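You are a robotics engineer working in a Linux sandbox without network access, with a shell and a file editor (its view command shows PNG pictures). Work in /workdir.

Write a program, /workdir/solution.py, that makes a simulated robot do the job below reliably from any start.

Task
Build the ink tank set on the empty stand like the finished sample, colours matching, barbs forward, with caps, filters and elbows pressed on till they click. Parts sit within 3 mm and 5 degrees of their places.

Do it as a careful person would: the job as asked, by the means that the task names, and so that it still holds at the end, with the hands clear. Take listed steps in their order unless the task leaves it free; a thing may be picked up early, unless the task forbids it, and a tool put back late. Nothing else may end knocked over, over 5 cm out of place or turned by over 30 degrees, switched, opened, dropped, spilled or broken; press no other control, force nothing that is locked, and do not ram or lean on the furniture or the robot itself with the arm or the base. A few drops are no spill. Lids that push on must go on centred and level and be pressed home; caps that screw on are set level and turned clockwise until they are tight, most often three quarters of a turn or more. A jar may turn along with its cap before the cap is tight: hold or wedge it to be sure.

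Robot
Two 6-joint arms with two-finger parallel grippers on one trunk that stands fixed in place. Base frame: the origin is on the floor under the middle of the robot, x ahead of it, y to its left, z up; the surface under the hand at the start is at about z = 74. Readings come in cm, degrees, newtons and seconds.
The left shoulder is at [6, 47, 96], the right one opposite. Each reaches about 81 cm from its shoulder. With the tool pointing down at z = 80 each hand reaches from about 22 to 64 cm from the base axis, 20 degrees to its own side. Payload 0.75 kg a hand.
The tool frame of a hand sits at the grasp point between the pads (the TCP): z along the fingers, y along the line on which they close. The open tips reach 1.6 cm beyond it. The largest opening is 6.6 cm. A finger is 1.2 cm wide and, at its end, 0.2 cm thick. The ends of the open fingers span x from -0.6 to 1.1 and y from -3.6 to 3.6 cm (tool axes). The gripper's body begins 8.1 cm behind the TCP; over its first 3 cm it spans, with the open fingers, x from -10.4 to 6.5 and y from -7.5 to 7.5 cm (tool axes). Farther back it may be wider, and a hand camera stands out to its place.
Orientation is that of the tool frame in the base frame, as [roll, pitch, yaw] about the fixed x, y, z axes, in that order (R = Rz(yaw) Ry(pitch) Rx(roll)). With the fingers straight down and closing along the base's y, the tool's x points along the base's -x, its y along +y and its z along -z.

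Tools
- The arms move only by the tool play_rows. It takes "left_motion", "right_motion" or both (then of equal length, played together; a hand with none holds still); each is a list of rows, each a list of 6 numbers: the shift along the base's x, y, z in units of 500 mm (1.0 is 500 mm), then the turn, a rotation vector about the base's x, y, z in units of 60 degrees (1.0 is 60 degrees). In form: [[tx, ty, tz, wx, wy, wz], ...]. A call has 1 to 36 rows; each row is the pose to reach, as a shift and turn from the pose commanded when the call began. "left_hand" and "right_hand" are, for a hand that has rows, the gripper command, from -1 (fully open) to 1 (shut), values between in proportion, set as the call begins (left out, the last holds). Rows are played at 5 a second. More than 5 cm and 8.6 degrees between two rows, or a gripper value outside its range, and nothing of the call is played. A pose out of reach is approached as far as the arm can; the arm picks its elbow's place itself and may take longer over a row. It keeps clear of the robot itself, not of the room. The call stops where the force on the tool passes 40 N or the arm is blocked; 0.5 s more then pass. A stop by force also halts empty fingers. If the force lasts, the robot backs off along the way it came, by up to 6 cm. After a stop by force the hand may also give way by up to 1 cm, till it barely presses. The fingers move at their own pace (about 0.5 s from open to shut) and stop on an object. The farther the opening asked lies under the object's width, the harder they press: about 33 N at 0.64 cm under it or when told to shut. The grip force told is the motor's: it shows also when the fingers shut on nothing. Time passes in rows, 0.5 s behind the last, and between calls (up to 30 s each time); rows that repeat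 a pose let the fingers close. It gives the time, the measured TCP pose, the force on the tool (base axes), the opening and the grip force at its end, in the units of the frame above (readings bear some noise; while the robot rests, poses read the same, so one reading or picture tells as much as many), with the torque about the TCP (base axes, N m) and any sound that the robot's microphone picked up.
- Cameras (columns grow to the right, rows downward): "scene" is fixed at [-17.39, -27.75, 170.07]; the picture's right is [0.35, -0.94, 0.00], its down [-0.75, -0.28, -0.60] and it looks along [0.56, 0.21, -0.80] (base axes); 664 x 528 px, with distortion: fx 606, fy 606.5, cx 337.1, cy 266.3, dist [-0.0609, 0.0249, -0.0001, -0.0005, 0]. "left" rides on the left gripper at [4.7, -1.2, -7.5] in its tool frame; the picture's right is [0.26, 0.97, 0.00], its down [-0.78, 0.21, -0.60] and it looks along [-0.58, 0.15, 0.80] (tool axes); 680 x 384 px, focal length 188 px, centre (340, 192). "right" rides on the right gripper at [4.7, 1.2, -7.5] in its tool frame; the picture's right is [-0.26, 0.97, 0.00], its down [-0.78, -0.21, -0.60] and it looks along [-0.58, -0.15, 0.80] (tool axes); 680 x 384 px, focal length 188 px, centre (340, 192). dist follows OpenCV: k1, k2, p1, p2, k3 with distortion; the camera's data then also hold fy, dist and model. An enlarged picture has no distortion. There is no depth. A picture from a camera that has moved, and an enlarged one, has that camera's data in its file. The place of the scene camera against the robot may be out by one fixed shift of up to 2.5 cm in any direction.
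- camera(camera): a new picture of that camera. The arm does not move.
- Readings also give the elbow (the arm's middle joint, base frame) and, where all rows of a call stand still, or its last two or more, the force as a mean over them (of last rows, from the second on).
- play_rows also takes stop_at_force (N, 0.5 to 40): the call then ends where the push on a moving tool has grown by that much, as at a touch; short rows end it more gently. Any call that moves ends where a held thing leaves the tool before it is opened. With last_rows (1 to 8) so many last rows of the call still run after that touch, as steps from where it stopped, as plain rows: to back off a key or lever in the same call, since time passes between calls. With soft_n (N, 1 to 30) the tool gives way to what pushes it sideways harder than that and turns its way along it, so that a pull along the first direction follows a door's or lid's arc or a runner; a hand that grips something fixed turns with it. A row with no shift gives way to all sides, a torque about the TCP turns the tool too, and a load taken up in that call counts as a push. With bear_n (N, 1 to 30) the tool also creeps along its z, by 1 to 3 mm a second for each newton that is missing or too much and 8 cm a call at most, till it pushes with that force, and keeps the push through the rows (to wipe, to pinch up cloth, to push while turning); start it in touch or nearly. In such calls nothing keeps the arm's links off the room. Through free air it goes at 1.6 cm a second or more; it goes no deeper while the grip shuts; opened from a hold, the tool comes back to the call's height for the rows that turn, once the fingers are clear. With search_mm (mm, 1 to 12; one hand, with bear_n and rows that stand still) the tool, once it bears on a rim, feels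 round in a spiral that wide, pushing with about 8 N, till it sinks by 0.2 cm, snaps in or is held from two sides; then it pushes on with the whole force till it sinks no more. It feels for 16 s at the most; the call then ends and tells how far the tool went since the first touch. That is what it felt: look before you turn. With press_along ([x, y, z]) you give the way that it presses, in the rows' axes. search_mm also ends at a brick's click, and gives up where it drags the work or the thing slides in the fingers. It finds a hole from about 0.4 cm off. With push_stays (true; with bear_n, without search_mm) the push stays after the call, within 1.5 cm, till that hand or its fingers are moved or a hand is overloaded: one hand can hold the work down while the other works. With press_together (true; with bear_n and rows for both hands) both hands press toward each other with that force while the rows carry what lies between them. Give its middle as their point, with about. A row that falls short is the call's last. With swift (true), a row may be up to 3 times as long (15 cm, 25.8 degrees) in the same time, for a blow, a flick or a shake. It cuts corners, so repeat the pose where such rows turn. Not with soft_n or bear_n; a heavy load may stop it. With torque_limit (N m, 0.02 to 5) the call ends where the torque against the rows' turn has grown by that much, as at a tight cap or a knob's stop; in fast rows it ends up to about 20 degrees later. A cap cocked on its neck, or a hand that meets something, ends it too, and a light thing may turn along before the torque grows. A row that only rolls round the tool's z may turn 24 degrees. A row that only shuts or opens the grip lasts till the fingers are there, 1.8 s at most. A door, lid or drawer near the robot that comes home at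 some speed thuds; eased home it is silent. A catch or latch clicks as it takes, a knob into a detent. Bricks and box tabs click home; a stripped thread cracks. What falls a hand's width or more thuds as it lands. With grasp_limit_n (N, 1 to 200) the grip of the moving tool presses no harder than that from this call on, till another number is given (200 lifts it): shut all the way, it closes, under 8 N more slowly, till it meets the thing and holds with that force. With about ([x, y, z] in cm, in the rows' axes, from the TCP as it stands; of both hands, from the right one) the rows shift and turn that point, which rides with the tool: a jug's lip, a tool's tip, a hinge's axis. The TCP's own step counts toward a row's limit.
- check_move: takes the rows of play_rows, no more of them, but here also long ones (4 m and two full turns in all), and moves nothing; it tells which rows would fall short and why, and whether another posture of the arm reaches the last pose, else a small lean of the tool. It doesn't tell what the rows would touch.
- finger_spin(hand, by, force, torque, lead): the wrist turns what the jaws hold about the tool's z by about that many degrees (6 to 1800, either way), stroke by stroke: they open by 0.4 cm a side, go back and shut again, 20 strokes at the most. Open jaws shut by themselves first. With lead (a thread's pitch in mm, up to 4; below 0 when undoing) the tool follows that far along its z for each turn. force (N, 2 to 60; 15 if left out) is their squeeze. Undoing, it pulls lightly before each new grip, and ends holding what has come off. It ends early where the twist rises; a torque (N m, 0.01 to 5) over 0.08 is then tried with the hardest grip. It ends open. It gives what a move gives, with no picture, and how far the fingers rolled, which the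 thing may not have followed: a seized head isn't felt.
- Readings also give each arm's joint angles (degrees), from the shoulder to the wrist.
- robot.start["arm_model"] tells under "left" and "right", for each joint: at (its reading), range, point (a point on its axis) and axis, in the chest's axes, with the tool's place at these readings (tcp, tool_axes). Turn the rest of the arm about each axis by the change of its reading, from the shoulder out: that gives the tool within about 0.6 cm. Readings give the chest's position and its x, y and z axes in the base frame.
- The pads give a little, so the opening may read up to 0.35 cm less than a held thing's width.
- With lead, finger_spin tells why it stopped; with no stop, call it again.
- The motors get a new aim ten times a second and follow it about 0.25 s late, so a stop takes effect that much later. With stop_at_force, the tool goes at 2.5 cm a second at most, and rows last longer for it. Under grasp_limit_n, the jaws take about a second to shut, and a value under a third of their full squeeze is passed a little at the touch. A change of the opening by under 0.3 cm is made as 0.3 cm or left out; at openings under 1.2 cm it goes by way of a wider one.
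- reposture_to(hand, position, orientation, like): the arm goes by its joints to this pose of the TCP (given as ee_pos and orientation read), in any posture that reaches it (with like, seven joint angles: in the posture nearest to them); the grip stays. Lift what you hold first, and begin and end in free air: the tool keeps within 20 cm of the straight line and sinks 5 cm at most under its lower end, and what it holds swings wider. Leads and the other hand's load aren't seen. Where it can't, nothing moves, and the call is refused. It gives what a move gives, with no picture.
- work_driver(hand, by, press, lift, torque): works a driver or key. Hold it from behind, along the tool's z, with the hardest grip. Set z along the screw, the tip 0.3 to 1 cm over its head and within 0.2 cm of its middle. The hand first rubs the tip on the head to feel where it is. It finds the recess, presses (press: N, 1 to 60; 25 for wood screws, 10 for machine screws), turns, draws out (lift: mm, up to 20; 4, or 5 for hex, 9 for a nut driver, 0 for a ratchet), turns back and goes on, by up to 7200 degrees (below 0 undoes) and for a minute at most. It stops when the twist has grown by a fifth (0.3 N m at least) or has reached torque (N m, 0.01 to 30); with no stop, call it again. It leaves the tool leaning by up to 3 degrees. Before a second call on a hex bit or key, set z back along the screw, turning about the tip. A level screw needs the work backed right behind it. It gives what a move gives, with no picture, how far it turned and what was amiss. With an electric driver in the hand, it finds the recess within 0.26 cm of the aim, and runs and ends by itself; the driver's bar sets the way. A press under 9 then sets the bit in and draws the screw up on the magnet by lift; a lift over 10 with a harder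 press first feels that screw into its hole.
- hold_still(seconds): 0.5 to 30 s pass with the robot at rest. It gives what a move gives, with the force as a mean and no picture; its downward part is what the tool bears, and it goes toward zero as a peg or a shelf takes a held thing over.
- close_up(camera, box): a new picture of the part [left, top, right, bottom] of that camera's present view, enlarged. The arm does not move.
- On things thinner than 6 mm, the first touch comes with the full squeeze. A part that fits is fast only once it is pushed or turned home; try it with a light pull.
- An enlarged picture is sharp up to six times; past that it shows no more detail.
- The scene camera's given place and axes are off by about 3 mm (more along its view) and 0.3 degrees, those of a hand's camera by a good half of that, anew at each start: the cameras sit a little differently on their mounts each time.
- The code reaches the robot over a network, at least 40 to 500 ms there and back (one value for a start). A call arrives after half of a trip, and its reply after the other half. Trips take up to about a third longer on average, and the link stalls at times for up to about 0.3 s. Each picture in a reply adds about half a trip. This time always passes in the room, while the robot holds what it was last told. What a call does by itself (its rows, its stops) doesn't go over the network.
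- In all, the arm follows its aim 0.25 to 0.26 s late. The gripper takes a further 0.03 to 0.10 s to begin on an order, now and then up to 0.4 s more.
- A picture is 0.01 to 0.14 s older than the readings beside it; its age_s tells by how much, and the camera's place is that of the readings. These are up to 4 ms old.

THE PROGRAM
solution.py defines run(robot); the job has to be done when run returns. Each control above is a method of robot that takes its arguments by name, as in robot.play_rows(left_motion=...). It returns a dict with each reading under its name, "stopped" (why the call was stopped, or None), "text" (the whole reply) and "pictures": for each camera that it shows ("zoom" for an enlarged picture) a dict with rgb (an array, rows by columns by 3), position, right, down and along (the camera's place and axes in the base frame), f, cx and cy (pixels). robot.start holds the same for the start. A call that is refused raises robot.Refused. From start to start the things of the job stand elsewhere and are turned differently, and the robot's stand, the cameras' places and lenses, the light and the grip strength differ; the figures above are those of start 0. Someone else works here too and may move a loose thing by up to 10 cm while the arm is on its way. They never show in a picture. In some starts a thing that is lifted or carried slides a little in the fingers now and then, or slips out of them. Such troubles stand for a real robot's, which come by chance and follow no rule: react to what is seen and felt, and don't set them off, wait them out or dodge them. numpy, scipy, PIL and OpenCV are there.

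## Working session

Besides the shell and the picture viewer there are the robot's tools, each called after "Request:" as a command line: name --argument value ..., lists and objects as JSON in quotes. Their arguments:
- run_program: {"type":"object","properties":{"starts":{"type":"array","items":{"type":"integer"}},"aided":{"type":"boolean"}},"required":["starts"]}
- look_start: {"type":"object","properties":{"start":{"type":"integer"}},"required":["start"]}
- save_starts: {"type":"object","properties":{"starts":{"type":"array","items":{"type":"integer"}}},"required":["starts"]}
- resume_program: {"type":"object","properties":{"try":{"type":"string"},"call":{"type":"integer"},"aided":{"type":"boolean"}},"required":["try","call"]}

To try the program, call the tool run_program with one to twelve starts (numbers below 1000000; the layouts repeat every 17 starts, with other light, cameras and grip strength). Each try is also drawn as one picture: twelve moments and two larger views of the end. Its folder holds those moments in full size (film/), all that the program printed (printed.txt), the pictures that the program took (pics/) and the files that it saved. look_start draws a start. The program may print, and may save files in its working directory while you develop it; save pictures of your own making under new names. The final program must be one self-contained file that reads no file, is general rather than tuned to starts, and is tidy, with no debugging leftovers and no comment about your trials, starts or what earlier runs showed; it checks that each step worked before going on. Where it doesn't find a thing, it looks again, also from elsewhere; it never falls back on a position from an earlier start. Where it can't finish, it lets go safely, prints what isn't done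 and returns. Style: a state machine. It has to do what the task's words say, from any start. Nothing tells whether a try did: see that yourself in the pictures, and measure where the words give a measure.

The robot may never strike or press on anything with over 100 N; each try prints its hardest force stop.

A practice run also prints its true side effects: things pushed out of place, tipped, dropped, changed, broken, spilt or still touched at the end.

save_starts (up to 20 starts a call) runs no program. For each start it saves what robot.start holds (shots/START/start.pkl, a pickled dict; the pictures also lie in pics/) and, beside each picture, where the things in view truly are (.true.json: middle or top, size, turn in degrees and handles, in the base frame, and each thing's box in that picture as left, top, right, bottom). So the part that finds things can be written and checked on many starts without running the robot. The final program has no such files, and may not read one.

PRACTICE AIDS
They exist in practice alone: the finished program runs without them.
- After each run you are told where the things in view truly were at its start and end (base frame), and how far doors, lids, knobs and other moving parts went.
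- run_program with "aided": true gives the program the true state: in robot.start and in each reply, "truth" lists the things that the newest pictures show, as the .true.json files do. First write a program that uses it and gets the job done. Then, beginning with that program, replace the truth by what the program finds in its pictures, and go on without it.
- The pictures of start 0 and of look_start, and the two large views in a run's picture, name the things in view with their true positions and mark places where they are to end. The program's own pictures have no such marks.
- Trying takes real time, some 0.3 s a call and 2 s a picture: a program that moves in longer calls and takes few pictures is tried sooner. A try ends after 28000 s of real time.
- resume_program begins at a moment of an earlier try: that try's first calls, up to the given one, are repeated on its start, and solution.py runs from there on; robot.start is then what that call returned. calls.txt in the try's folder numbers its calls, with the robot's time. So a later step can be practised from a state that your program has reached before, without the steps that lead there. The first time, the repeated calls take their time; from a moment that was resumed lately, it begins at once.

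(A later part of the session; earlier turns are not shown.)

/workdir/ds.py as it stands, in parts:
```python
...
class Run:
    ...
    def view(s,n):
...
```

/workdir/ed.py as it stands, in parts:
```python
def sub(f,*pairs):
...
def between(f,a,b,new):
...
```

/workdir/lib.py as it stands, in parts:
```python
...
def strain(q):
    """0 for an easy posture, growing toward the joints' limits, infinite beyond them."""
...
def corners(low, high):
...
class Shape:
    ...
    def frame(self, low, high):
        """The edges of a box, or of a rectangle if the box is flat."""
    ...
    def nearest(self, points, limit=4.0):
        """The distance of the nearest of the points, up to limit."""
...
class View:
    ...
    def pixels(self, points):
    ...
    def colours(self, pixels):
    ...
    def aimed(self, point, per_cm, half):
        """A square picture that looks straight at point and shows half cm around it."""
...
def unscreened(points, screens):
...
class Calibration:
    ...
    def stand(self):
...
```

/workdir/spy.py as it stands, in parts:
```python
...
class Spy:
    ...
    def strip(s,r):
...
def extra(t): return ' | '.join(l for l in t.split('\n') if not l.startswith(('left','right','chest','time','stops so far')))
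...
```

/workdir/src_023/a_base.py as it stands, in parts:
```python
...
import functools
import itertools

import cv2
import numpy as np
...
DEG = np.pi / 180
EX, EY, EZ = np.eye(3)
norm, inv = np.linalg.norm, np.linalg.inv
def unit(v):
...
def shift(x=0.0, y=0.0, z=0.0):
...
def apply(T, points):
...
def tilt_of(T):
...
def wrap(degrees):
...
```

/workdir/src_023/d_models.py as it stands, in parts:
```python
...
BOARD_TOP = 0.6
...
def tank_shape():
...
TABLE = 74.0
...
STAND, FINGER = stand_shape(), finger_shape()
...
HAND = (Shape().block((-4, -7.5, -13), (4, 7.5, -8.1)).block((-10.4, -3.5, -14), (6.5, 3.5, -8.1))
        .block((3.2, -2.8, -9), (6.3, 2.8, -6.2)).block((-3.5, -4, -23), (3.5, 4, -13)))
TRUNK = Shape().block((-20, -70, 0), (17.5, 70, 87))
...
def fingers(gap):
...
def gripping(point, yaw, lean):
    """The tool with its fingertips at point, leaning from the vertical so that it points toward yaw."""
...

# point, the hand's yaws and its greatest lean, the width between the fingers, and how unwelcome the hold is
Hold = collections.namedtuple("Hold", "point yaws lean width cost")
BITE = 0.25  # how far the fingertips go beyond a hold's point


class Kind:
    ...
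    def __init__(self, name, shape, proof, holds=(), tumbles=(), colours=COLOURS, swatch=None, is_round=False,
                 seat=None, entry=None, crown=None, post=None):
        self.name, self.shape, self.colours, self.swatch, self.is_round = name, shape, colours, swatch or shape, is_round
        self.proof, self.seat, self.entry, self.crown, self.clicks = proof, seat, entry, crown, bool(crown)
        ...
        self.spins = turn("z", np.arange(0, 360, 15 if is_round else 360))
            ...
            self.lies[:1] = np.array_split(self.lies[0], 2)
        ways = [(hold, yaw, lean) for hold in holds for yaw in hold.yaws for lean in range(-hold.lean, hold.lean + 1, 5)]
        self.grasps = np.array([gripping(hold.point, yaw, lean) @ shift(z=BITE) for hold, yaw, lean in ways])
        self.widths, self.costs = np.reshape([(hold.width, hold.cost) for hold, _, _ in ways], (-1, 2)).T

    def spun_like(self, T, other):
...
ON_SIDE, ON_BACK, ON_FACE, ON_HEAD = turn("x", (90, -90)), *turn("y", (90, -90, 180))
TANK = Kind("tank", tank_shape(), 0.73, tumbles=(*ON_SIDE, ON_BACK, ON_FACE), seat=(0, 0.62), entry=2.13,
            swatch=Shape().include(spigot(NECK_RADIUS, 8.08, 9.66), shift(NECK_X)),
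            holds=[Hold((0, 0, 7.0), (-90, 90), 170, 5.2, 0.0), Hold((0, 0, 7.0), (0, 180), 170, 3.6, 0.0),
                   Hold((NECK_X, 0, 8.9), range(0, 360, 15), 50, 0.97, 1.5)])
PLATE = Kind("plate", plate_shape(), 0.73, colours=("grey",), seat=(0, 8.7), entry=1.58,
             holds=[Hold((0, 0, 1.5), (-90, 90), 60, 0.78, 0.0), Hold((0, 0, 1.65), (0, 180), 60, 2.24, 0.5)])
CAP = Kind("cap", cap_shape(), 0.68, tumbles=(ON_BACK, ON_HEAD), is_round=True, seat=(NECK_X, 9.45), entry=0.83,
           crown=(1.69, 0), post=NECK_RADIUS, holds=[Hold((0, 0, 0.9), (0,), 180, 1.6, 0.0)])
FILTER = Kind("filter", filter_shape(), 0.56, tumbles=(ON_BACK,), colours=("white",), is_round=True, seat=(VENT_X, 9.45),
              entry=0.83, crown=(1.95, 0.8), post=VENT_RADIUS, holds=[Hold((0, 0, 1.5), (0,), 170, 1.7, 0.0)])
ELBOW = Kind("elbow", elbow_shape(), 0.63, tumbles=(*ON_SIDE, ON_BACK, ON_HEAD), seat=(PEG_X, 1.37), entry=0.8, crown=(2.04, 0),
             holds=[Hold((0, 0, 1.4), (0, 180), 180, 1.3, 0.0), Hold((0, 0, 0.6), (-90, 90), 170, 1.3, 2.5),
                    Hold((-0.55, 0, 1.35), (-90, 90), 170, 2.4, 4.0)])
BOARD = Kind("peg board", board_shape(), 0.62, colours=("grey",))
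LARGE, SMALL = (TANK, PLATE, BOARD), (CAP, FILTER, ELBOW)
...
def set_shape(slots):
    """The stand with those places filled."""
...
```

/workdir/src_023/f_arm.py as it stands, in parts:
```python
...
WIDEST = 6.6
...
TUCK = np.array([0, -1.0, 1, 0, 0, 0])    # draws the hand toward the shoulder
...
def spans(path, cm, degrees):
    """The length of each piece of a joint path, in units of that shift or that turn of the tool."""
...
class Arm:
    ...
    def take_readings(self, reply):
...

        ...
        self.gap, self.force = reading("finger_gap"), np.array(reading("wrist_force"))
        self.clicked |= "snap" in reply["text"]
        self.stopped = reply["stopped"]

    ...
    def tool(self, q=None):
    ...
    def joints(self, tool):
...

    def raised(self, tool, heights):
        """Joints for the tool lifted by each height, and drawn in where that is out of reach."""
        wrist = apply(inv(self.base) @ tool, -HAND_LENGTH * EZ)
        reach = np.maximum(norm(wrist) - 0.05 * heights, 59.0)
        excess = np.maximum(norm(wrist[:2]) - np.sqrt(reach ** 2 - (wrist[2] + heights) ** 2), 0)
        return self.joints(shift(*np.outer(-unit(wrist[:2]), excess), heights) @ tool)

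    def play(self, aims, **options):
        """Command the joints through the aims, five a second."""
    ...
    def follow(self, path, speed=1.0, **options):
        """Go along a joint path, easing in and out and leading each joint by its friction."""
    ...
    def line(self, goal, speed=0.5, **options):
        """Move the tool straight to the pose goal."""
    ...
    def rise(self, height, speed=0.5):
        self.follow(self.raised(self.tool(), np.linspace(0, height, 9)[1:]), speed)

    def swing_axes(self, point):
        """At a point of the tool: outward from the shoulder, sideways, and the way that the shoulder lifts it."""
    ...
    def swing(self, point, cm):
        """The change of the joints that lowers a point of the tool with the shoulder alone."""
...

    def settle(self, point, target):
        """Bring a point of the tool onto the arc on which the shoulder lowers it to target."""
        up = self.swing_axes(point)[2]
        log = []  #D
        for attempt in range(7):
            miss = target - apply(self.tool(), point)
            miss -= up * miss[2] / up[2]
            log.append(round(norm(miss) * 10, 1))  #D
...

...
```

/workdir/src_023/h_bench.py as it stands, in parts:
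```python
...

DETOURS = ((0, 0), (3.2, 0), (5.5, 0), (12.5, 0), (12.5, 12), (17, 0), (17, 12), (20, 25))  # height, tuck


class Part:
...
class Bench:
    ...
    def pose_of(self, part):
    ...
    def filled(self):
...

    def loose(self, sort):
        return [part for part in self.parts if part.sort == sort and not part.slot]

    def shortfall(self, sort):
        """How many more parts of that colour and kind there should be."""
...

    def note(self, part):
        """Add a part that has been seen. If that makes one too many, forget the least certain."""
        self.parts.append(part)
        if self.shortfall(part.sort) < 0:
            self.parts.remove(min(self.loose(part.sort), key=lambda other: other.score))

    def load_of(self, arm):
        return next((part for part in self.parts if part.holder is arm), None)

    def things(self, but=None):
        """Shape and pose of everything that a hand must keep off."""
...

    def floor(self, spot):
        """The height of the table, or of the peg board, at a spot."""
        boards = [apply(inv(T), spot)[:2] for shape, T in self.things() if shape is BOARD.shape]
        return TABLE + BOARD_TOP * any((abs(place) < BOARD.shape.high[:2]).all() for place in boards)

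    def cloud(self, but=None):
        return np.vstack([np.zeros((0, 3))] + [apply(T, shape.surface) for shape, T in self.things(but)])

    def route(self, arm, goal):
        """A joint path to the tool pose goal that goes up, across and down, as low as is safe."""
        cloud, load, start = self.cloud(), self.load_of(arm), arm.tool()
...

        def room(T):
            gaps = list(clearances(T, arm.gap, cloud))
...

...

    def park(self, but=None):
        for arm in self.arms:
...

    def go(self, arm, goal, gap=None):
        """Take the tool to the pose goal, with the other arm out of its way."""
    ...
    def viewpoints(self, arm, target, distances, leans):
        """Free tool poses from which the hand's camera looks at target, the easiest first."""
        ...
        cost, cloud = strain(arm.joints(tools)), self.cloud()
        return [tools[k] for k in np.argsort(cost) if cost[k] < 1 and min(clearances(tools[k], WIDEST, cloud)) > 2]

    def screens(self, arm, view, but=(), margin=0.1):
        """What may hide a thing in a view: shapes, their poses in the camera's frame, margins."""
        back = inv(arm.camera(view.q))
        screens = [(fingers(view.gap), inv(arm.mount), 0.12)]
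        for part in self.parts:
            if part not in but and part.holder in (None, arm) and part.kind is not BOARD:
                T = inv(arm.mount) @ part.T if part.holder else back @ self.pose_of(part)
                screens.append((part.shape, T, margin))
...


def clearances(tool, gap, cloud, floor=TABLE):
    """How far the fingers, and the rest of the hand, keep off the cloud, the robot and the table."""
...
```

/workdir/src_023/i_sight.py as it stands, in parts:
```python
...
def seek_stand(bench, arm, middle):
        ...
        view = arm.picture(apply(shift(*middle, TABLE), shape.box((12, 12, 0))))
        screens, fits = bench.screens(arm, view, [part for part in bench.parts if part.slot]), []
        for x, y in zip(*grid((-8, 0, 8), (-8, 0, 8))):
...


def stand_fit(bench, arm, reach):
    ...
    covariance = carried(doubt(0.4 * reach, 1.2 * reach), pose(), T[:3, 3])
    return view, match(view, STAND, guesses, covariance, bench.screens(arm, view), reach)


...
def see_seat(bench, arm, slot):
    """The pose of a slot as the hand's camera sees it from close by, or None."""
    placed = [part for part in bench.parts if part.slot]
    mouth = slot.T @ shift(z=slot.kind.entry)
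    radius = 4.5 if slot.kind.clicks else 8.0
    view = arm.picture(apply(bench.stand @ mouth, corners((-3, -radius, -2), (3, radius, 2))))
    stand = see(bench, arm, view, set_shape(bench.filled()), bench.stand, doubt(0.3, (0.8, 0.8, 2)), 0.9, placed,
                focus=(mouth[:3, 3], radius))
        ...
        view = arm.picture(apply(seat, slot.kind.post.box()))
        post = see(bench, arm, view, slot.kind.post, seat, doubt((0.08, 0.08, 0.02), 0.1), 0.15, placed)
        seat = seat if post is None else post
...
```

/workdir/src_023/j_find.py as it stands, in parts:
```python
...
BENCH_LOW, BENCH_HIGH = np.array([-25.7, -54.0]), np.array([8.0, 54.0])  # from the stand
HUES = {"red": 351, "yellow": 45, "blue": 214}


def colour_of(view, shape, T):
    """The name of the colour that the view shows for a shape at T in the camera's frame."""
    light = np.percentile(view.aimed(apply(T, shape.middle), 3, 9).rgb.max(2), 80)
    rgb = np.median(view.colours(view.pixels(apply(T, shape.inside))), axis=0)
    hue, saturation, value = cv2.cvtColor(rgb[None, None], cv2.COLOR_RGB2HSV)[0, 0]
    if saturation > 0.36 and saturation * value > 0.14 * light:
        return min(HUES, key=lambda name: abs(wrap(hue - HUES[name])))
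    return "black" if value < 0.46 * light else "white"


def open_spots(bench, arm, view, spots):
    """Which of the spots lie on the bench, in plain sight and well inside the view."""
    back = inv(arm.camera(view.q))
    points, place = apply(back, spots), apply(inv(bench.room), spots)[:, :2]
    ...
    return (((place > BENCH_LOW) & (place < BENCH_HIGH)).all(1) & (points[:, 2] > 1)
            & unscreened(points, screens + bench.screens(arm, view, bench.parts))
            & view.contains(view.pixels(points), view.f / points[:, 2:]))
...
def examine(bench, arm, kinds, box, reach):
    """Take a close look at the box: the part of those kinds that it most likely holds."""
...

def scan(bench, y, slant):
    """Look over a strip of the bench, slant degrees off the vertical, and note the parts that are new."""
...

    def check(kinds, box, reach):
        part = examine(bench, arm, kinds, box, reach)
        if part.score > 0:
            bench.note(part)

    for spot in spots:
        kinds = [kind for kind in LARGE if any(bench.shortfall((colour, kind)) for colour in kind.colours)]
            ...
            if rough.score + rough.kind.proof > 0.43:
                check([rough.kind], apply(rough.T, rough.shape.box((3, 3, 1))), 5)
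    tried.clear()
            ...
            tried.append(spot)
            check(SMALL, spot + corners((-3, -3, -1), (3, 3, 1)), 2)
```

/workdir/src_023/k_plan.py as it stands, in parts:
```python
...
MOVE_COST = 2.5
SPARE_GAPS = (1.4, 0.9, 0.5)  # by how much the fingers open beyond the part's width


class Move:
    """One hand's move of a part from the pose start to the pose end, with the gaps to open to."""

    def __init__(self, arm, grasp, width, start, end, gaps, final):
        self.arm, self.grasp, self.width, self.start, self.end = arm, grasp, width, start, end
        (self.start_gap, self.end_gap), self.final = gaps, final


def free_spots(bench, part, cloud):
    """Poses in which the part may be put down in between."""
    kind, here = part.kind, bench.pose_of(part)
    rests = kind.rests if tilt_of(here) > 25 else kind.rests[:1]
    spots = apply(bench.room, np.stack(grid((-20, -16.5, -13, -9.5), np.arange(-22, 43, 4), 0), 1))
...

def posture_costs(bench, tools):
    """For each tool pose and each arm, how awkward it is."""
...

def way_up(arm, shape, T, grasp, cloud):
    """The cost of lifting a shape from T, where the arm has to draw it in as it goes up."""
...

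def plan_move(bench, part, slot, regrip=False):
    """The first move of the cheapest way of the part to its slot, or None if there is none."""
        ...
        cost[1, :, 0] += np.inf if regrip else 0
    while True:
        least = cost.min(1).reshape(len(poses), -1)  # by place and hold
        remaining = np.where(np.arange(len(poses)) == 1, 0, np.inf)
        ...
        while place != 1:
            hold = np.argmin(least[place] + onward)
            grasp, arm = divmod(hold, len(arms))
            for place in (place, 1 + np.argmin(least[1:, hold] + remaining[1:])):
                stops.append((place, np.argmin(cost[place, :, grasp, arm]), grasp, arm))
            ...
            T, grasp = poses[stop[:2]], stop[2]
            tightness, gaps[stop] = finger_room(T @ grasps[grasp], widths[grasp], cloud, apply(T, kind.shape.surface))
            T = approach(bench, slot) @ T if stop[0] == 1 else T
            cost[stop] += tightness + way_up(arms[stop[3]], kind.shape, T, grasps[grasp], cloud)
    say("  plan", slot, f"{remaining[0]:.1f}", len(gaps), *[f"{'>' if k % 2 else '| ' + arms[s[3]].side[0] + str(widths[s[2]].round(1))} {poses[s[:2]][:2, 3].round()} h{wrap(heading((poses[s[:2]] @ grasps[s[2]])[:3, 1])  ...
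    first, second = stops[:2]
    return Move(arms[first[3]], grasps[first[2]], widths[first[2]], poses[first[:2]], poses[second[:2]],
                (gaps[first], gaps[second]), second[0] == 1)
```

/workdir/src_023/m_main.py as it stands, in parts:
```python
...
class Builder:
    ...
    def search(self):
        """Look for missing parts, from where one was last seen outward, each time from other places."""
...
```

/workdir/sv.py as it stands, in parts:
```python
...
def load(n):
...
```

```bash
cd /workdir && grep -B4 -A6 "left the tool" runs/015_start9/say.txt | cut -c1-170 | head -24; echo; grep -B3 -A3 "left the tool" runs/020_start19/say.txt | cut -c1-170 | head; python3 - <<'E'
import pickle,numpy as np
np.set_printoptions(precision=2,suppress=True,linewidth=200)
for f in('runs/015_start9','runs/020_start19'):
    L=pickle.load(open(f+'/log.pkl','rb'))
    for i,(n,kw,r) in enumerate(L):
        if 'left the tool' in r.get('text',''):
            s='left' if 'left_motion' in kw else 'right'
            print(f,i,[(L[j][2].get('time'),L[j][2].get(s+'_finger_gap')) for j in range(i-4,i+1)],r[s+'_ee_pos'])
E
grep -h "see held" runs/023_*/say.txt | python3 -c "
import sys,re,numpy as np
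n=0
for l in sys.stdin:
    v=np.array(re.search(r's[\d.]+ \[(.*)\]',l)[1].split(),float)
    if np.linalg.norm(v[:3])>2: print(l.strip()[:80])
" | head -30
```

```text
[42] CHECK_HOLD red tank t=83
[43]   see tank 0.82 n374 s1.4 [ 0.9  1.4  0.5 -0.5 -0.1 -0.3]
[43] CARRY red tank t=83
[43]   plan red tank 2.9 2 | l3.6 [36.  6.] h18 l25 c0.0 > [51.  1.] h0 l25 c0.4
[44]    TEXT stopped in row 5 (left hand): the held thing left the tool; the commanded pose is now the measured one
[44] SETBACK red tank stopped in row 5 (left hand): the held thing left the tool; the commanded pose is now the measured one
[44] RECOVER red tank t=86
[44] END real 73 cpu 11

[111]   see tank 0.92 n314 s0.5 [ 0.7  0.8  0.1 -0.3  0.3  0.2]
[111] CARRY yellow tank t=227
[111]   plan yellow tank 2.7 2 | l1.0 [47. 47.] h123 l20 c0.0 > [50. -2.] h-44 l20 c0.2
[112]    TEXT heard: thud | stopped in row 8 (left hand): the held thing left the tool; the commanded pose is now the measured one
[112] SETBACK yellow tank stopped in row 8 (left hand): the held thing left the tool; the commanded pose is now the measured one
[112] RECOVER yellow tank t=231
[112] END real 391 cpu 18
runs/015_start9 44 [(80.4, 5.0), (81.5, 3.55), (83.3, 3.55), (None, None), (86.5, 0.0)] [37.36, 4.8, 95.21]
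runs/020_start19 112 [(224.0, 2.34), (225.4, 0.91), (227.2, 0.9), (None, None), (231.0, 0.0)] [49.87, 43.12, 101.95]
[250]   see held 0.75 n314 s0.6 [-3.1 -0.1 -2.1 -0.2 -5.3  1.5]
[386]   see held 0.68 n73 s1.6 [-2.   0.5 -1.1  1.3  0.3 -1.1]
[533]   see held 0.72 n125 s0.8 [ 0.4  0.   2.  -0.5  0.2  0.1]
[204]   see held 0.73 n231 s1.8 [-2.6 -0.4  2.1  0.4 -3.  -0.3]
[202]   see held 0.77 n202 s1.4 [-1.7 -0.6  2.7  1.3 -0.8 -0.7]
[231]   see held 0.81 n192 s0.8 [-0.3 -0.1  2.8  0.4  0.3 -0.2]
[189]   see held 0.72 n292 s2.0 [ -8.8  -0.1 -13.1  -1.1  -5.2   0. ]
[192]   see held 0.80 n298 s3.1 [ 3.8 -0.2  8.7  2.2  4.8 -0.8]
[194]   see held 0.82 n302 s1.4 [ 0.7 -0.   2.  -0.4 -0.8  0.1]
[197]   see held 0.95 n318 s2.1 [ 1.8  0.   3.1 -0.5 -2.2  0.1]
[248]   see held 0.86 n328 s0.9 [ 0.4  0.5 -2.8  0.  -0.9 -0.5]
[301]   see held 0.78 n217 s3.3 [-5.9 -0.6 -4.3  0.5 -1.4  0.5]
[304]   see held 0.74 n237 s2.8 [ 4.3  0.1  7.9 -0.4  1.2 -0.2]
[306]   see held 0.90 n237 s1.7 [ 0.4  0.2 -3.   0.5 -1.  -0. ]
[315]   see held 0.81 n238 s2.1 [-0.6 -0.1  3.8 -0.2  0.7 -0.5]
[316]   see held 0.88 n240 s0.6 [ 0.7  0.2 -4.1 -0.1 -0.8  0.2]
[334]   see held 0.72 n235 s1.2 [-1.8 -0.3  2.   0.7 -1.2 -0.3]
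[134]   see held 0.94 n327 s1.4 [ 0.4 -1.   2.9  1.  -0.6  0.1]
[151]   see held 0.94 n321 s3.7 [ 5.5 -3.2  0.7  3.7  6.1 -0.9]
[168]   see held 0.74 n320 s1.2 [ -7.8   0.7 -11.8  -1.4  -7.8   0.7]
[171]   see held 0.95 n326 s4.0 [ 2.9 -0.5 11.8  1.   1.6  0.2]
[173]   see held 0.91 n334 s1.3 [ 1.9  0.8  1.7 -0.8  2.5  0. ]
[225]   see held 0.87 n379 s1.8 [ 2.5 -0.   6.2 -0.1  0.6 -0.4]
[274]   see held 0.77 n182 s0.7 [-5.4 -0.2  0.2  0.2 -9.4  1.4]
[317]   see held 0.85 n101 s1.5 [ 1.8 -0.   2.9  0.3  1.4 -1. ]
[410]   see held 0.65 n95 s1.5 [-0.7  0.2  1.9 -2.   0.6  0.8]
[862]   see held 0.73 n207 s2.0 [-5.   0.4 -5.4 -0.3 -3.1 -1.2]
[865]   see held 0.86 n237 s2.4 [ 5.6 -1.   5.4  1.   3.8  1.5]
[880]   see held 0.75 n201 s2.5 [-5.4  1.4 -6.  -1.3 -3.  -1. ]
[883]   see held 0.86 n226 s2.7 [ 5.8 -1.3  6.1  1.3  3.6  1.1]
```

```bash
cd /workdir && python3 - <<'E'
from ed import *
# models: holds filtered by the part's own body, and marked as fit for the last move
sub('src/d_models.py',
'''# point, the hand's yaws and its greatest lean, the width between the fingers, and how unwelcome the hold is
Hold = collections.namedtuple("Hold", "point yaws lean width cost")
BITE = 0.25  # how far the fingertips go beyond a hold's point
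''','''def clearances(tool, gap, cloud):
    """How far the fingers, and the rest of the hand, keep off a cloud of points."""
    near = apply(inv(tool), cloud[norm(cloud - apply(tool, -8 * EZ), axis=1) < 17])
    near[:, 1] = abs(near[:, 1])
    return FINGER.nearest(near - gap / 2 * EY), HAND.nearest(near)


def lowest(tools, gaps):
    """The heights of the lowest points of the fingers, and of the rest of the hand."""
    up, height = tools[..., 2, :3].copy(), tools[..., 2, 3]
    up[..., 1] = -abs(up[..., 1])
    return height + (up @ FINGER.vertices.T).min(-1) + up[..., 1] * gaps / 2, height + (up @ HAND.vertices.T).min(-1)


# A way to grip a part: the point between the fingertips, the hand's yaws and its greatest lean, the width
# between the fingers, how unwelcome the hold is, and whether it will do for putting the part in its place.
Hold = collections.namedtuple("Hold", "point yaws lean width cost final", defaults=(0.0, True))
BITE = 0.25                   # how far the fingertips go beyond a hold's point
SPARE_GAPS = (1.4, 0.9, 0.5)  # by how much the fingers may open beyond its width
''',
'''        ways = [(hold, yaw, lean) for hold in holds for yaw in hold.yaws for lean in range(-hold.lean, hold.lean + 1, 5)]
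        self.grasps = np.array([gripping(hold.point, yaw, lean) @ shift(z=BITE) for hold, yaw, lean in ways])
        self.widths, self.costs = np.reshape([(hold.width, hold.cost) for hold, _, _ in ways], (-1, 2)).T
''','''        ways = [(gripping(hold.point, yaw, lean) @ shift(z=BITE), hold)
                for hold in holds for yaw in hold.yaws for lean in range(-hold.lean, hold.lean + 1, 5)]
        self.grasps = [(tool, hold) for tool, hold in ways
                       if all(min(clearances(tool, hold.width + spare, shape.surface)) > 0.1 for spare in SPARE_GAPS)]
''',
'Hold((0, 0, 7.0), (-90, 90), 170, 5.2, 0.0), Hold((0, 0, 7.0), (0, 180), 170, 3.6, 0.0)','Hold((0, 0, 7.0), (-90, 90), 170, 5.2), Hold((0, 0, 7.0), (0, 180), 170, 3.6)',
'Hold((0, 0, 1.5), (-90, 90), 60, 0.78, 0.0), Hold((0, 0, 1.65), (0, 180), 60, 2.24, 0.5)','Hold((0, 0, 1.65), (0, 180), 60, 2.24), Hold((0, 0, 1.5), (-90, 90), 60, 0.78, final=False)',
'(0,), 180, 1.6, 0.0)','(0,), 180, 1.6)','(0,), 170, 1.7, 0.0)','(0,), 170, 1.7)',
'180, 1.3, 0.0), Hold((0, 0, 0.6), (-90, 90), 170, 1.3, 2.5),','180, 1.3), Hold((0, 0, 0.6), (-90, 90), 170, 1.3, 2.5, final=False),',
'170, 2.4, 4.0)','170, 2.4, 3.0, final=False)',
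'tank_shape(), 0.73,','tank_shape(), 0.69,')

sub('src/f_arm.py',
'''        self.clicked |= "snap" in reply["text"]
''','''        for sound in re.findall(r"\\b(snap|pop)\\b", reply["text"]):
            self.clicked = sound == "snap"
''',
'''    def raised(self, tool, heights):
        """Joints for the tool lifted by each height, and drawn in where that is out of reach."""
''','''    def raised(self, tool, heights, draw=0.0):
        """Joints for the tool lifted by each height, and drawn in by draw cm or as far as its reach demands."""
''',
'''        excess = np.maximum(norm(wrist[:2]) - np.sqrt(reach ** 2 - (wrist[2] + heights) ** 2), 0)
        return self.joints(shift(*np.outer(-unit(wrist[:2]), excess), heights) @ tool)
''','''        excess = norm(wrist[:2]) - np.sqrt(reach ** 2 - (wrist[2] + heights) ** 2)
        inward = np.maximum(excess, np.minimum(0.7 * heights, draw))
        return self.joints(shift(*np.outer(-unit(wrist[:2]), inward), heights) @ tool)
''',
'''    def settle(self, point, target):
        """Bring a point of the tool onto the arc on which the shoulder lowers it to target."""
        up = self.swing_axes(point)[2]
''','''    def poise(self, point, goal):
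        """Stop just over the pose goal, with a point of the tool on the arc on which the shoulder lowers it there."""
        self.line(self.tool(self.joints(goal) - self.swing(point, 0.6)), 0.3)
        self.play([self.q])
        up = self.swing_axes(point)[2]
''','            miss = target - apply(self.tool(), point)\n','            miss = apply(goal - self.tool(), point)\n',
'self.follow(self.raised(self.tool(), np.linspace(0, height, 9)[1:]), speed)','self.follow(self.raised(self.tool(), np.linspace(0, max(height, 0.5), 9)[1:]), speed)')
sub('src/a_base.py','import itertools\n','import itertools\nimport re\n')

between('src/h_bench.py','def clearances(',None,'''def room_for(tool, gap, cloud):
    """How far the hand keeps off the cloud, the table and the robot."""
    return min(*clearances(tool, gap, cloud), min(lowest(tool, gap)) - TABLE, TRUNK.nearest(apply(tool, HAND.vertices)))


''')
between('src/h_bench.py','    def note(','    def load_of','''    def note(self, part):
        """Add a part that has been seen. If that makes one too many, forget the least certain, and doubt the next."""
        self.parts.append(part)
        if self.shortfall(part.sort) < 0:
            rivals = sorted(self.loose(part.sort), key=lambda other: other.score)
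            self.parts.remove(rivals[0])
            for other in rivals[1:2]:
                other.score -= max(rivals[0].score - CONVINCING, 0)

''')
between('src/h_bench.py','    def floor(','    def cloud','''    def floor(self, spot):
        """The height of what is under a spot: the table, the peg board or a level of the set."""
        x, y, z = apply(inv(self.stand), spot)
        if STAND.low[0] < x < STAND.high[0] and abs(y) < STAND.high[1]:
            levels = [kind.seat[1] for kind in ((TANK, PLATE, CAP) if x > -STAND.high[0] else (ELBOW,))]
            return TABLE + max(level * (level < z) for level in levels)
        boards = [apply(inv(T), spot)[:2] for shape, T in self.things() if shape is BOARD.shape]
        return TABLE + BOARD_TOP * any((abs(place) < BOARD.shape.high[:2]).all() for place in boards)

''')
between('src/h_bench.py','        def room(T):','    def park(','''        def room(path):
            if not np.isfinite(path).all():
                return [-np.inf]
            return [min(room_for(T, arm.gap, cloud), apply(T, ends)[:, 2].min() - TABLE,
                        load.shape.nearest(apply(inv(T @ load.T), cloud)) if load else np.inf) for T in arm.tool(path)]

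        def column(T, height):
            heights = np.linspace(0, max(TABLE + height - apply(T, ends)[:, 2].min(), 0), 9)
            return max((arm.raised(T, heights, draw) for draw in (0, 2)), key=lambda path: min(0.8, *room(path[1:])))

        near = spans(np.array([arm.q, arm.joints(goal)]), 6, 30)[0] < 1
        routes = []
        for height, tuck in DETOURS[0 if near else 1 if load else 3:]:
            up, down = column(start, height), column(goal, height)[::-1]
            across = np.linspace(up[-1], down[0], 21) + np.outer(np.sin(np.linspace(0, np.pi, 21)), TUCK) * tuck
            gaps = room(across)
            routes.append((min(gaps), np.vstack([up, across, down])))
            if min(gaps) > np.clip(min(gaps[0], gaps[-1]) - 0.2, 0.1 if near else 0.8, 2.2):
                return routes[-1][1]
        return max(routes, key=lambda route: route[0])[1]

''')
sub('src/h_bench.py','min(clearances(tools[k], WIDEST, cloud)) > 2','room_for(tools[k], WIDEST, cloud) > 2',
'''        screens = [(fingers(view.gap), inv(arm.mount), 0.12)]
''','''        screens = [(fingers(view.gap), inv(arm.mount), 0.12)]
        if STAND not in but:
            screens.append((STAND, back @ self.stand, 0.05))
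''',
'''    def loose(self''','''    def built(self):
        """The stand and the parts that are in place."""
        return [STAND] + [part for part in self.parts if part.slot]

    def loose(self''',
'  # height, tuck\n','  # height, tuck\nCONVINCING = 0.1  # a score that look-alikes of a part do not reach\n')
sub('src/i_sight.py','bench.screens(arm, view, [part for part in bench.parts if part.slot]), []','bench.screens(arm, view, bench.built()), []',
'covariance, bench.screens(arm, view), reach)','covariance, bench.screens(arm, view, [STAND]), reach)',
'    placed = [part for part in bench.parts if part.slot]\n','','0.9, placed,','0.9, bench.built(),','0.15, placed)','0.15, bench.built())')

between('src/j_find.py','def colour_of(','def open_spots','''def colour_of(view, shape, T):
    """The name of the colour that the view shows for a shape at T in the camera's frame."""
    white = np.percentile(view.aimed(apply(T, shape.middle), 3, 9).rgb, 80, axis=(0, 1))
    rgb = np.float32(view.colours(view.pixels(apply(T, shape.inside))) / (white + 1))
    chroma = np.ptp(rgb, axis=1)
    vivid = np.median(rgb[chroma >= np.percentile(chroma, 60)], axis=0)
    hue, saturation, value = cv2.cvtColor(vivid[None, None], cv2.COLOR_RGB2HSV)[0, 0]
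    if saturation * np.sqrt(value) > 0.3:
        return min(HUES, key=lambda name: abs(wrap(hue - HUES[name])))
    return "black" if np.median(rgb.max(1)) < 0.46 else "white"


''')
sub('src/j_find.py','"red": 351, "yellow": 45','"red": 348, "yellow": 46',
'unscreened(points, screens + bench.screens(arm, view, bench.parts))','unscreened(points, screens + bench.screens(arm, view, [STAND] + bench.parts))',
'''def scan(bench, y, slant):''','''def discover(bench, arm, kinds, box, reach):
    """Note the part in the box, if there is one. What would reach into the set is a look-alike."""
    part = examine(bench, arm, kinds, box, reach)
    if part.score > 0 and set_shape(bench.filled()).nearest(apply(inv(bench.stand) @ part.T, part.shape.inside)) > -0.3:
        bench.note(part)


def scan_set(bench):
    """Look for small parts that lie loose on the stand's ledge or on the plate."""
    arm = bench.arms[int(bench.stand[1, 3] < 0)]
    tools = bench.viewpoints(arm, apply(bench.stand, (-3, 0, 6)), (24, 28), (20, 30, 40))
    bench.go(arm, max(tools, key=lambda tool: tool[0, 2] - 2 * abs(tool[1, 2])), WIDEST)
    for (x, z), y in itertools.product((ELBOW.seat, (0, CAP.seat[1])), np.linspace(-6.4, 6.4, 5)):
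        discover(bench, arm, SMALL, apply(bench.stand, (x, y, z + 1)) + CLOSE_LOOK, 2.4)


def scan(bench, y, slant):''',
'''    def check(kinds, box, reach):
        part = examine(bench, arm, kinds, box, reach)
        if part.score > 0:
            bench.note(part)

''','','check([rough.kind],','discover(bench, arm, [rough.kind],','check(SMALL, spot + corners((-3, -3, -1), (3, 3, 1)), 2)','discover(bench, arm, SMALL, spot + CLOSE_LOOK, 2)',
'HUES = {','CLOSE_LOOK = corners((-3, -3, -1), (3, 3, 1))\nHUES = {')

sub('src/k_plan.py','SPARE_GAPS = (1.4, 0.9, 0.5)  # by how much the fingers open beyond the part\'s width\n','')
between('src/k_plan.py','class Move:','def free_spots','''class Move:
    """One hand's move of a part from the pose start to the pose end, with the gaps to open to.

    grasp is the tool's pose on the part. final tells whether the move ends in the part's slot.
    """

    def __init__(self, arm, grasp, hold, start, end, gaps, final):
        self.arm, self.grasp, self.hold, self.start, self.end = arm, grasp, hold, start, end
        (self.start_gap, self.end_gap), self.final = gaps, final


''')
between('src/k_plan.py','def posture_costs','def way_up','''def tightness(to_fingers, to_hand):
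    """The cost of the fingers and the hand coming that near to something."""
    cost = 8 * np.maximum(0.4 - to_fingers, 0) + 1.5 * np.maximum(2 - to_hand, 0)
    return np.where((to_fingers > 0.1) & (to_hand > 0.6), cost, np.inf)


def posture_costs(bench, tools, gaps, floors):
    """For each tool pose and each arm, how awkward it is."""
    shape = tools.shape[:-2]
    costs, down = np.full(shape + (2,), np.inf), tools[..., 2, 2] < -np.cos(63 * DEG)
    tools, gaps, floors = tools[down], np.broadcast_to(gaps, shape)[down], np.broadcast_to(floors, shape)[down]
    shared = ((180 - tilt_of(tools)) / 55) ** 2 + tightness(*lowest(tools, gaps) - floors)
    for T in bench.shunned:
        shared += 3 * np.exp(-(((tools - T) / (0.6, 0.6, 0.6, 3)) ** 2).sum((1, 2)))
    costs[down] = np.stack([3 * strain(arm.joints(tools)) + shared for arm in bench.arms], 1)
    return costs


def finger_room(tool, width, cloud):
    """The cost of a grasp among the things around it, and the gap to open to."""
    choices, to_trunk = [], TRUNK.nearest(apply(tool, HAND.vertices))
    for k, spare in enumerate(SPARE_GAPS):
        to_fingers, to_hand = clearances(tool, width + spare, cloud)
        choices.append((0.7 * k + tightness(to_fingers, min(to_hand, to_trunk)), width + spare))
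    return min(choices)


''')
between('src/k_plan.py','def plan_move','    while True:','''def plan_move(bench, part, slot, held=None):
    """The first move of the cheapest way of the part to its slot, or None if there is none.

    held is the hold that a hand already has on it.
    """
    kind, cloud, arms = part.kind, bench.cloud(but=part), bench.arms
    poses = np.array([bench.pose_of(part), bench.stand @ slot.T] + free_spots(bench, part, cloud))[:, None] @ kind.spins
    grasps, holds = zip(*([(inv(part.T), held)] if held else []) + kind.grasps)
    grasps, (widths, extra, final) = np.array(grasps), np.array([(h.width, h.cost, h.final) for h in holds]).T
    floors = apply(poses[:, :1, None], kind.shape.vertices)[..., 2].min(-1)
    # By place, spin, grasp and arm. From straight above, a part would hide its seat.
    cost = posture_costs(bench, poses[:, :, None] @ grasps, widths + SPARE_GAPS[0], floors) + extra[:, None] / 2
    cost[1] += np.where(final, 30 * np.maximum(grasps[:, 2, 0] + 0.3, 0) ** 2, np.inf)[:, None]
    gaps = {}
    if held:
        now = 0, 0, 0, arms.index(part.holder)
        cost[0], cost[now], gaps[now] = np.inf, 0, 0
''')
sub('src/k_plan.py','''            hold = np.argmin(least[place] + onward)
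            grasp, arm = divmod(hold, len(arms))
            for place in (place, 1 + np.argmin(least[1:, hold] + remaining[1:])):''','''            choice = np.argmin(least[place] + onward)
            grasp, arm = divmod(choice, len(arms))
            for place in (place, 1 + np.argmin(least[1:, choice] + remaining[1:])):''',
'# by place and hold','# by place and choice of grasp and arm',
'tightness, gaps[stop] = finger_room(T @ grasps[grasp], widths[grasp], cloud, apply(T, kind.shape.surface))','crowding, gaps[stop] = finger_room(T @ grasps[grasp], widths[grasp], cloud)',
'cost[stop] += tightness +','cost[stop] += crowding +','grasps[first[2]], widths[first[2]],','grasps[first[2]], holds[first[2]],')
E
./mklib.sh; time python3 -c "
from lib import *
for k in (TANK,PLATE,CAP,FILTER,ELBOW): print(k.name,collections.Counter((h.width,h.point[2]) for _,h in k.grasps))"
```

```text
tank Counter({(0.97, 8.9): 464, (5.2, 7.0): 138, (3.6, 7.0): 138})
plate Counter({(2.24, 1.65): 50, (0.78, 1.5): 50})
cap Counter({(1.6, 0.9): 73})
filter Counter({(1.7, 1.5): 69})
elbow Counter({(1.3, 1.4): 146, (2.4, 1.35): 138, (1.3, 0.6): 24})
real	0m2.279s
user	0m2.056s
sys	0m0.129s
```

```bash
cd /workdir && wc -l src/*.py && cat src/a_base.py src/b_kin.py
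```

```text
  103 src/a_base.py
   63 src/b_kin.py
  142 src/c_shape.py
  219 src/d_models.py
  188 src/e_view.py
  223 src/f_arm.py
   34 src/g_cal.py
  139 src/h_bench.py
  124 src/i_sight.py
  133 src/j_find.py
  126 src/k_plan.py
  375 src/m_main.py
 1869 total
import collections
import contextlib
import functools
import itertools
import re

import cv2
import numpy as np
from scipy.spatial import ConvexHull
from scipy.spatial.transform import Rotation

# ----------------------------------------------------------------------------
# Poses. Lengths are in cm; a pose is a 4 x 4 matrix, or a stack of them. A step
# is a shift followed by a rotation vector in radians.
# ----------------------------------------------------------------------------

DEG = np.pi / 180
EX, EY, EZ = np.eye(3)
norm, inv = np.linalg.norm, np.linalg.inv


def unit(v):
    return v / np.maximum(norm(v, axis=-1, keepdims=True), 1e-12)


def pose(rotation=np.eye(3), position=(0, 0, 0)):
    T = np.zeros(np.broadcast_shapes(np.shape(rotation)[:-2], np.shape(position)[:-1]) + (4, 4))
    T[..., :3, :3], T[..., :3, 3], T[..., 3, 3] = rotation, position, 1
    return T


def shift(x=0.0, y=0.0, z=0.0):
    return pose(position=np.stack(np.broadcast_arrays(x, y, z), -1))


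def turn(axis, degrees):
    """Turn about the axis 'x', 'y' or 'z'."""
    i, j = {"x": (1, 2), "y": (2, 0), "z": (0, 1)}[axis]
    angle = np.radians(degrees)
    T = np.zeros(angle.shape + (4, 4)) + np.eye(4)
    T[..., i, i] = T[..., j, j] = np.cos(angle)
    T[..., j, i], T[..., i, j] = np.sin(angle), -np.sin(angle)
    return T


def apply(T, points):
    points = np.asarray(points, float)
    if points.ndim == 1:
        return T[..., :3, :3] @ points + T[..., :3, 3]
    return points @ T[..., :3, :3].swapaxes(-1, -2) + T[..., None, :3, 3]


def nudged(T, step):
    """T shifted by the step, and turned by it about its own origin."""
    step = np.array(step, float)
    rotation = Rotation.from_rotvec(step[..., 3:].reshape(-1, 3)).as_matrix().reshape(step.shape[:-1] + (3, 3))
    return pose(rotation @ T[..., :3, :3], T[..., :3, 3] + step[..., :3])


def step_between(A, B):
    """The step for which nudged(A, step) is B."""
    way = B[..., :3, 3] - A[..., :3, 3]
    rotation = B[..., :3, :3] @ A[..., :3, :3].swapaxes(-1, -2)
    return np.concatenate([way, Rotation.from_matrix(rotation.reshape(-1, 3, 3)).as_rotvec().reshape(way.shape)], -1)


def doubt(cm, degrees):
    """Covariance of a step from its standard deviations, one or three of each."""
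    return np.diag(np.r_[np.ones(3) * cm, np.ones(3) * degrees * DEG] ** 2)


def carried(covariance, frame, point):
    """The covariance of a step of frame, in its own axes, as that of a step about point."""
    A = np.kron(np.eye(2), frame[:3, :3])
    A[:3, 3:] = np.cross(frame[:3, :3].T, point - frame[:3, 3]).T
    return A @ covariance @ A.T


def heading(v):
    return np.arctan2(v[..., 1], v[..., 0]) / DEG


def yaw_of(T):
    return heading(T[..., :3, 0])


def tilt_of(T):
    return np.arccos(np.clip(T[..., 2, 2], -1, 1)) / DEG


def wrap(degrees):
    return (degrees + 180) % 360 - 180


def standing(x, y, z, yaw):
    return shift(x, y, z) @ turn("z", yaw)


def grid(*axes):
    """Every combination of the axes' values, as one flat array for each axis."""
    return [a.ravel() for a in np.meshgrid(*axes, indexing="ij")]


# ----------------------------------------------------------------------------
# Kinematics of one arm, from its shoulder. Joint readings are in degrees: waist,
# shoulder, elbow, forearm roll, wrist, hand roll. errors says how the real arm
# differs from its readings, in units of ERROR_SCALE.
# ----------------------------------------------------------------------------

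UPPER_ARM, FOREARM, HAND_LENGTH = np.hypot(30, 6), 30.0, 20.0
CRANK = np.arctan2(6, 30) / DEG
JOINT_LOW = np.array([-100, -60, 24, -110, 10, -173])
JOINT_HIGH = np.array([100, 68, 170, 110, 124, 173])
ERROR_SCALE = np.r_[1.5, 1.5, 1.5, 4, 3, 3,           # joint zeros
                    0, 0.15, 0.3, 1, 1, 0,            # sag per N m
                    0.5, 0.5,                         # link lengths
                    0.5, 0.5, 0.5, 0.6 * DEG, 0.6 * DEG, 0,  # seat of the arm
                    0.3, 0.3, 0.3, DEG, DEG, 0]       # seat of the hand
NO_ERRORS = 0 * ERROR_SCALE


def loads(q):
    """The torques of the arm's weight on its joints, in N m."""
    _, shoulder, elbow, roll, wrist, _ = np.moveaxis(q * DEG, -1, 0)
    out, up = np.sin(shoulder + elbow), np.cos(shoulder + elbow)
    on_elbow = 3.9 * out + 0.84 * (out * np.cos(wrist) + up * np.sin(wrist) * np.cos(roll))
    return np.stack([0 * up, 6.8 * np.sin(shoulder + CRANK * DEG) + on_elbow, on_elbow,
                     -0.84 * out * np.sin(wrist) * np.sin(roll),
                     0.84 * (up * np.sin(wrist) + out * np.cos(wrist) * np.cos(roll)), 0 * up], -1)


def chain(q, errors=NO_ERRORS):
    """The tool's pose at the joint readings q."""
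    zero, sag, stretch, seat, hand = np.split(errors * ERROR_SCALE, [6, 12, 14, 20], -1)
    a = np.moveaxis(q + zero + sag * loads(q), -1, 0)
    return (nudged(pose(), seat) @ turn("z", a[0])
            @ turn("y", a[1] + CRANK) @ shift(z=UPPER_ARM + stretch[..., 0])
            @ turn("y", a[2] - CRANK) @ shift(z=FOREARM + stretch[..., 1])
            @ turn("z", a[3]) @ turn("y", a[4]) @ turn("z", a[5]) @ nudged(shift(z=HAND_LENGTH), hand))


def joints_for(T, errors=NO_ERRORS):
    """Joint readings (elbow up, wrist bent down) for a tool pose; NaN where it is too far."""
    zero, sag, stretch, seat, hand = np.split(errors * ERROR_SCALE, [6, 12, 14, 20])
    upper, fore = stretch + (UPPER_ARM, FOREARM)
    wrist = inv(nudged(pose(), seat)) @ T @ inv(nudged(shift(z=HAND_LENGTH), hand))
    w = wrist[..., :3, 3]
    cosine = ((w * w).sum(-1) - upper ** 2 - fore ** 2) / (2 * upper * fore)
    bend = np.arccos(np.where(abs(cosine) < 1, cosine, np.nan))
    slope = (np.arctan2(norm(w[..., :2], axis=-1), w[..., 2])
             - np.arctan2(fore * np.sin(bend), upper + fore * cosine))
    M = turn("y", -(slope + bend) / DEG) @ turn("z", -heading(w)) @ wrist
    a = np.stack([heading(w) * DEG, slope, bend, np.arctan2(M[..., 1, 2], M[..., 0, 2]),
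                  np.arccos(np.clip(M[..., 2, 2], -1, 1)), np.arctan2(M[..., 2, 1], -M[..., 2, 0])], -1)
    q = unloaded = a / DEG + (0, -CRANK, CRANK, 0, 0, 0) - zero
    for _ in range(3):
        q = unloaded - sag * loads(q)
    return q


def strain(q):
    """0 for an easy posture, growing toward the joints' limits, infinite beyond them."""
    room = np.nan_to_num(np.minimum(q - JOINT_LOW, JOINT_HIGH - q), nan=-1) / (10, 10, 25, 60, 30, 15)
    return np.where(room.min(-1) > 0, (np.maximum(1 - room, 0) ** 2).sum(-1), np.inf)
```

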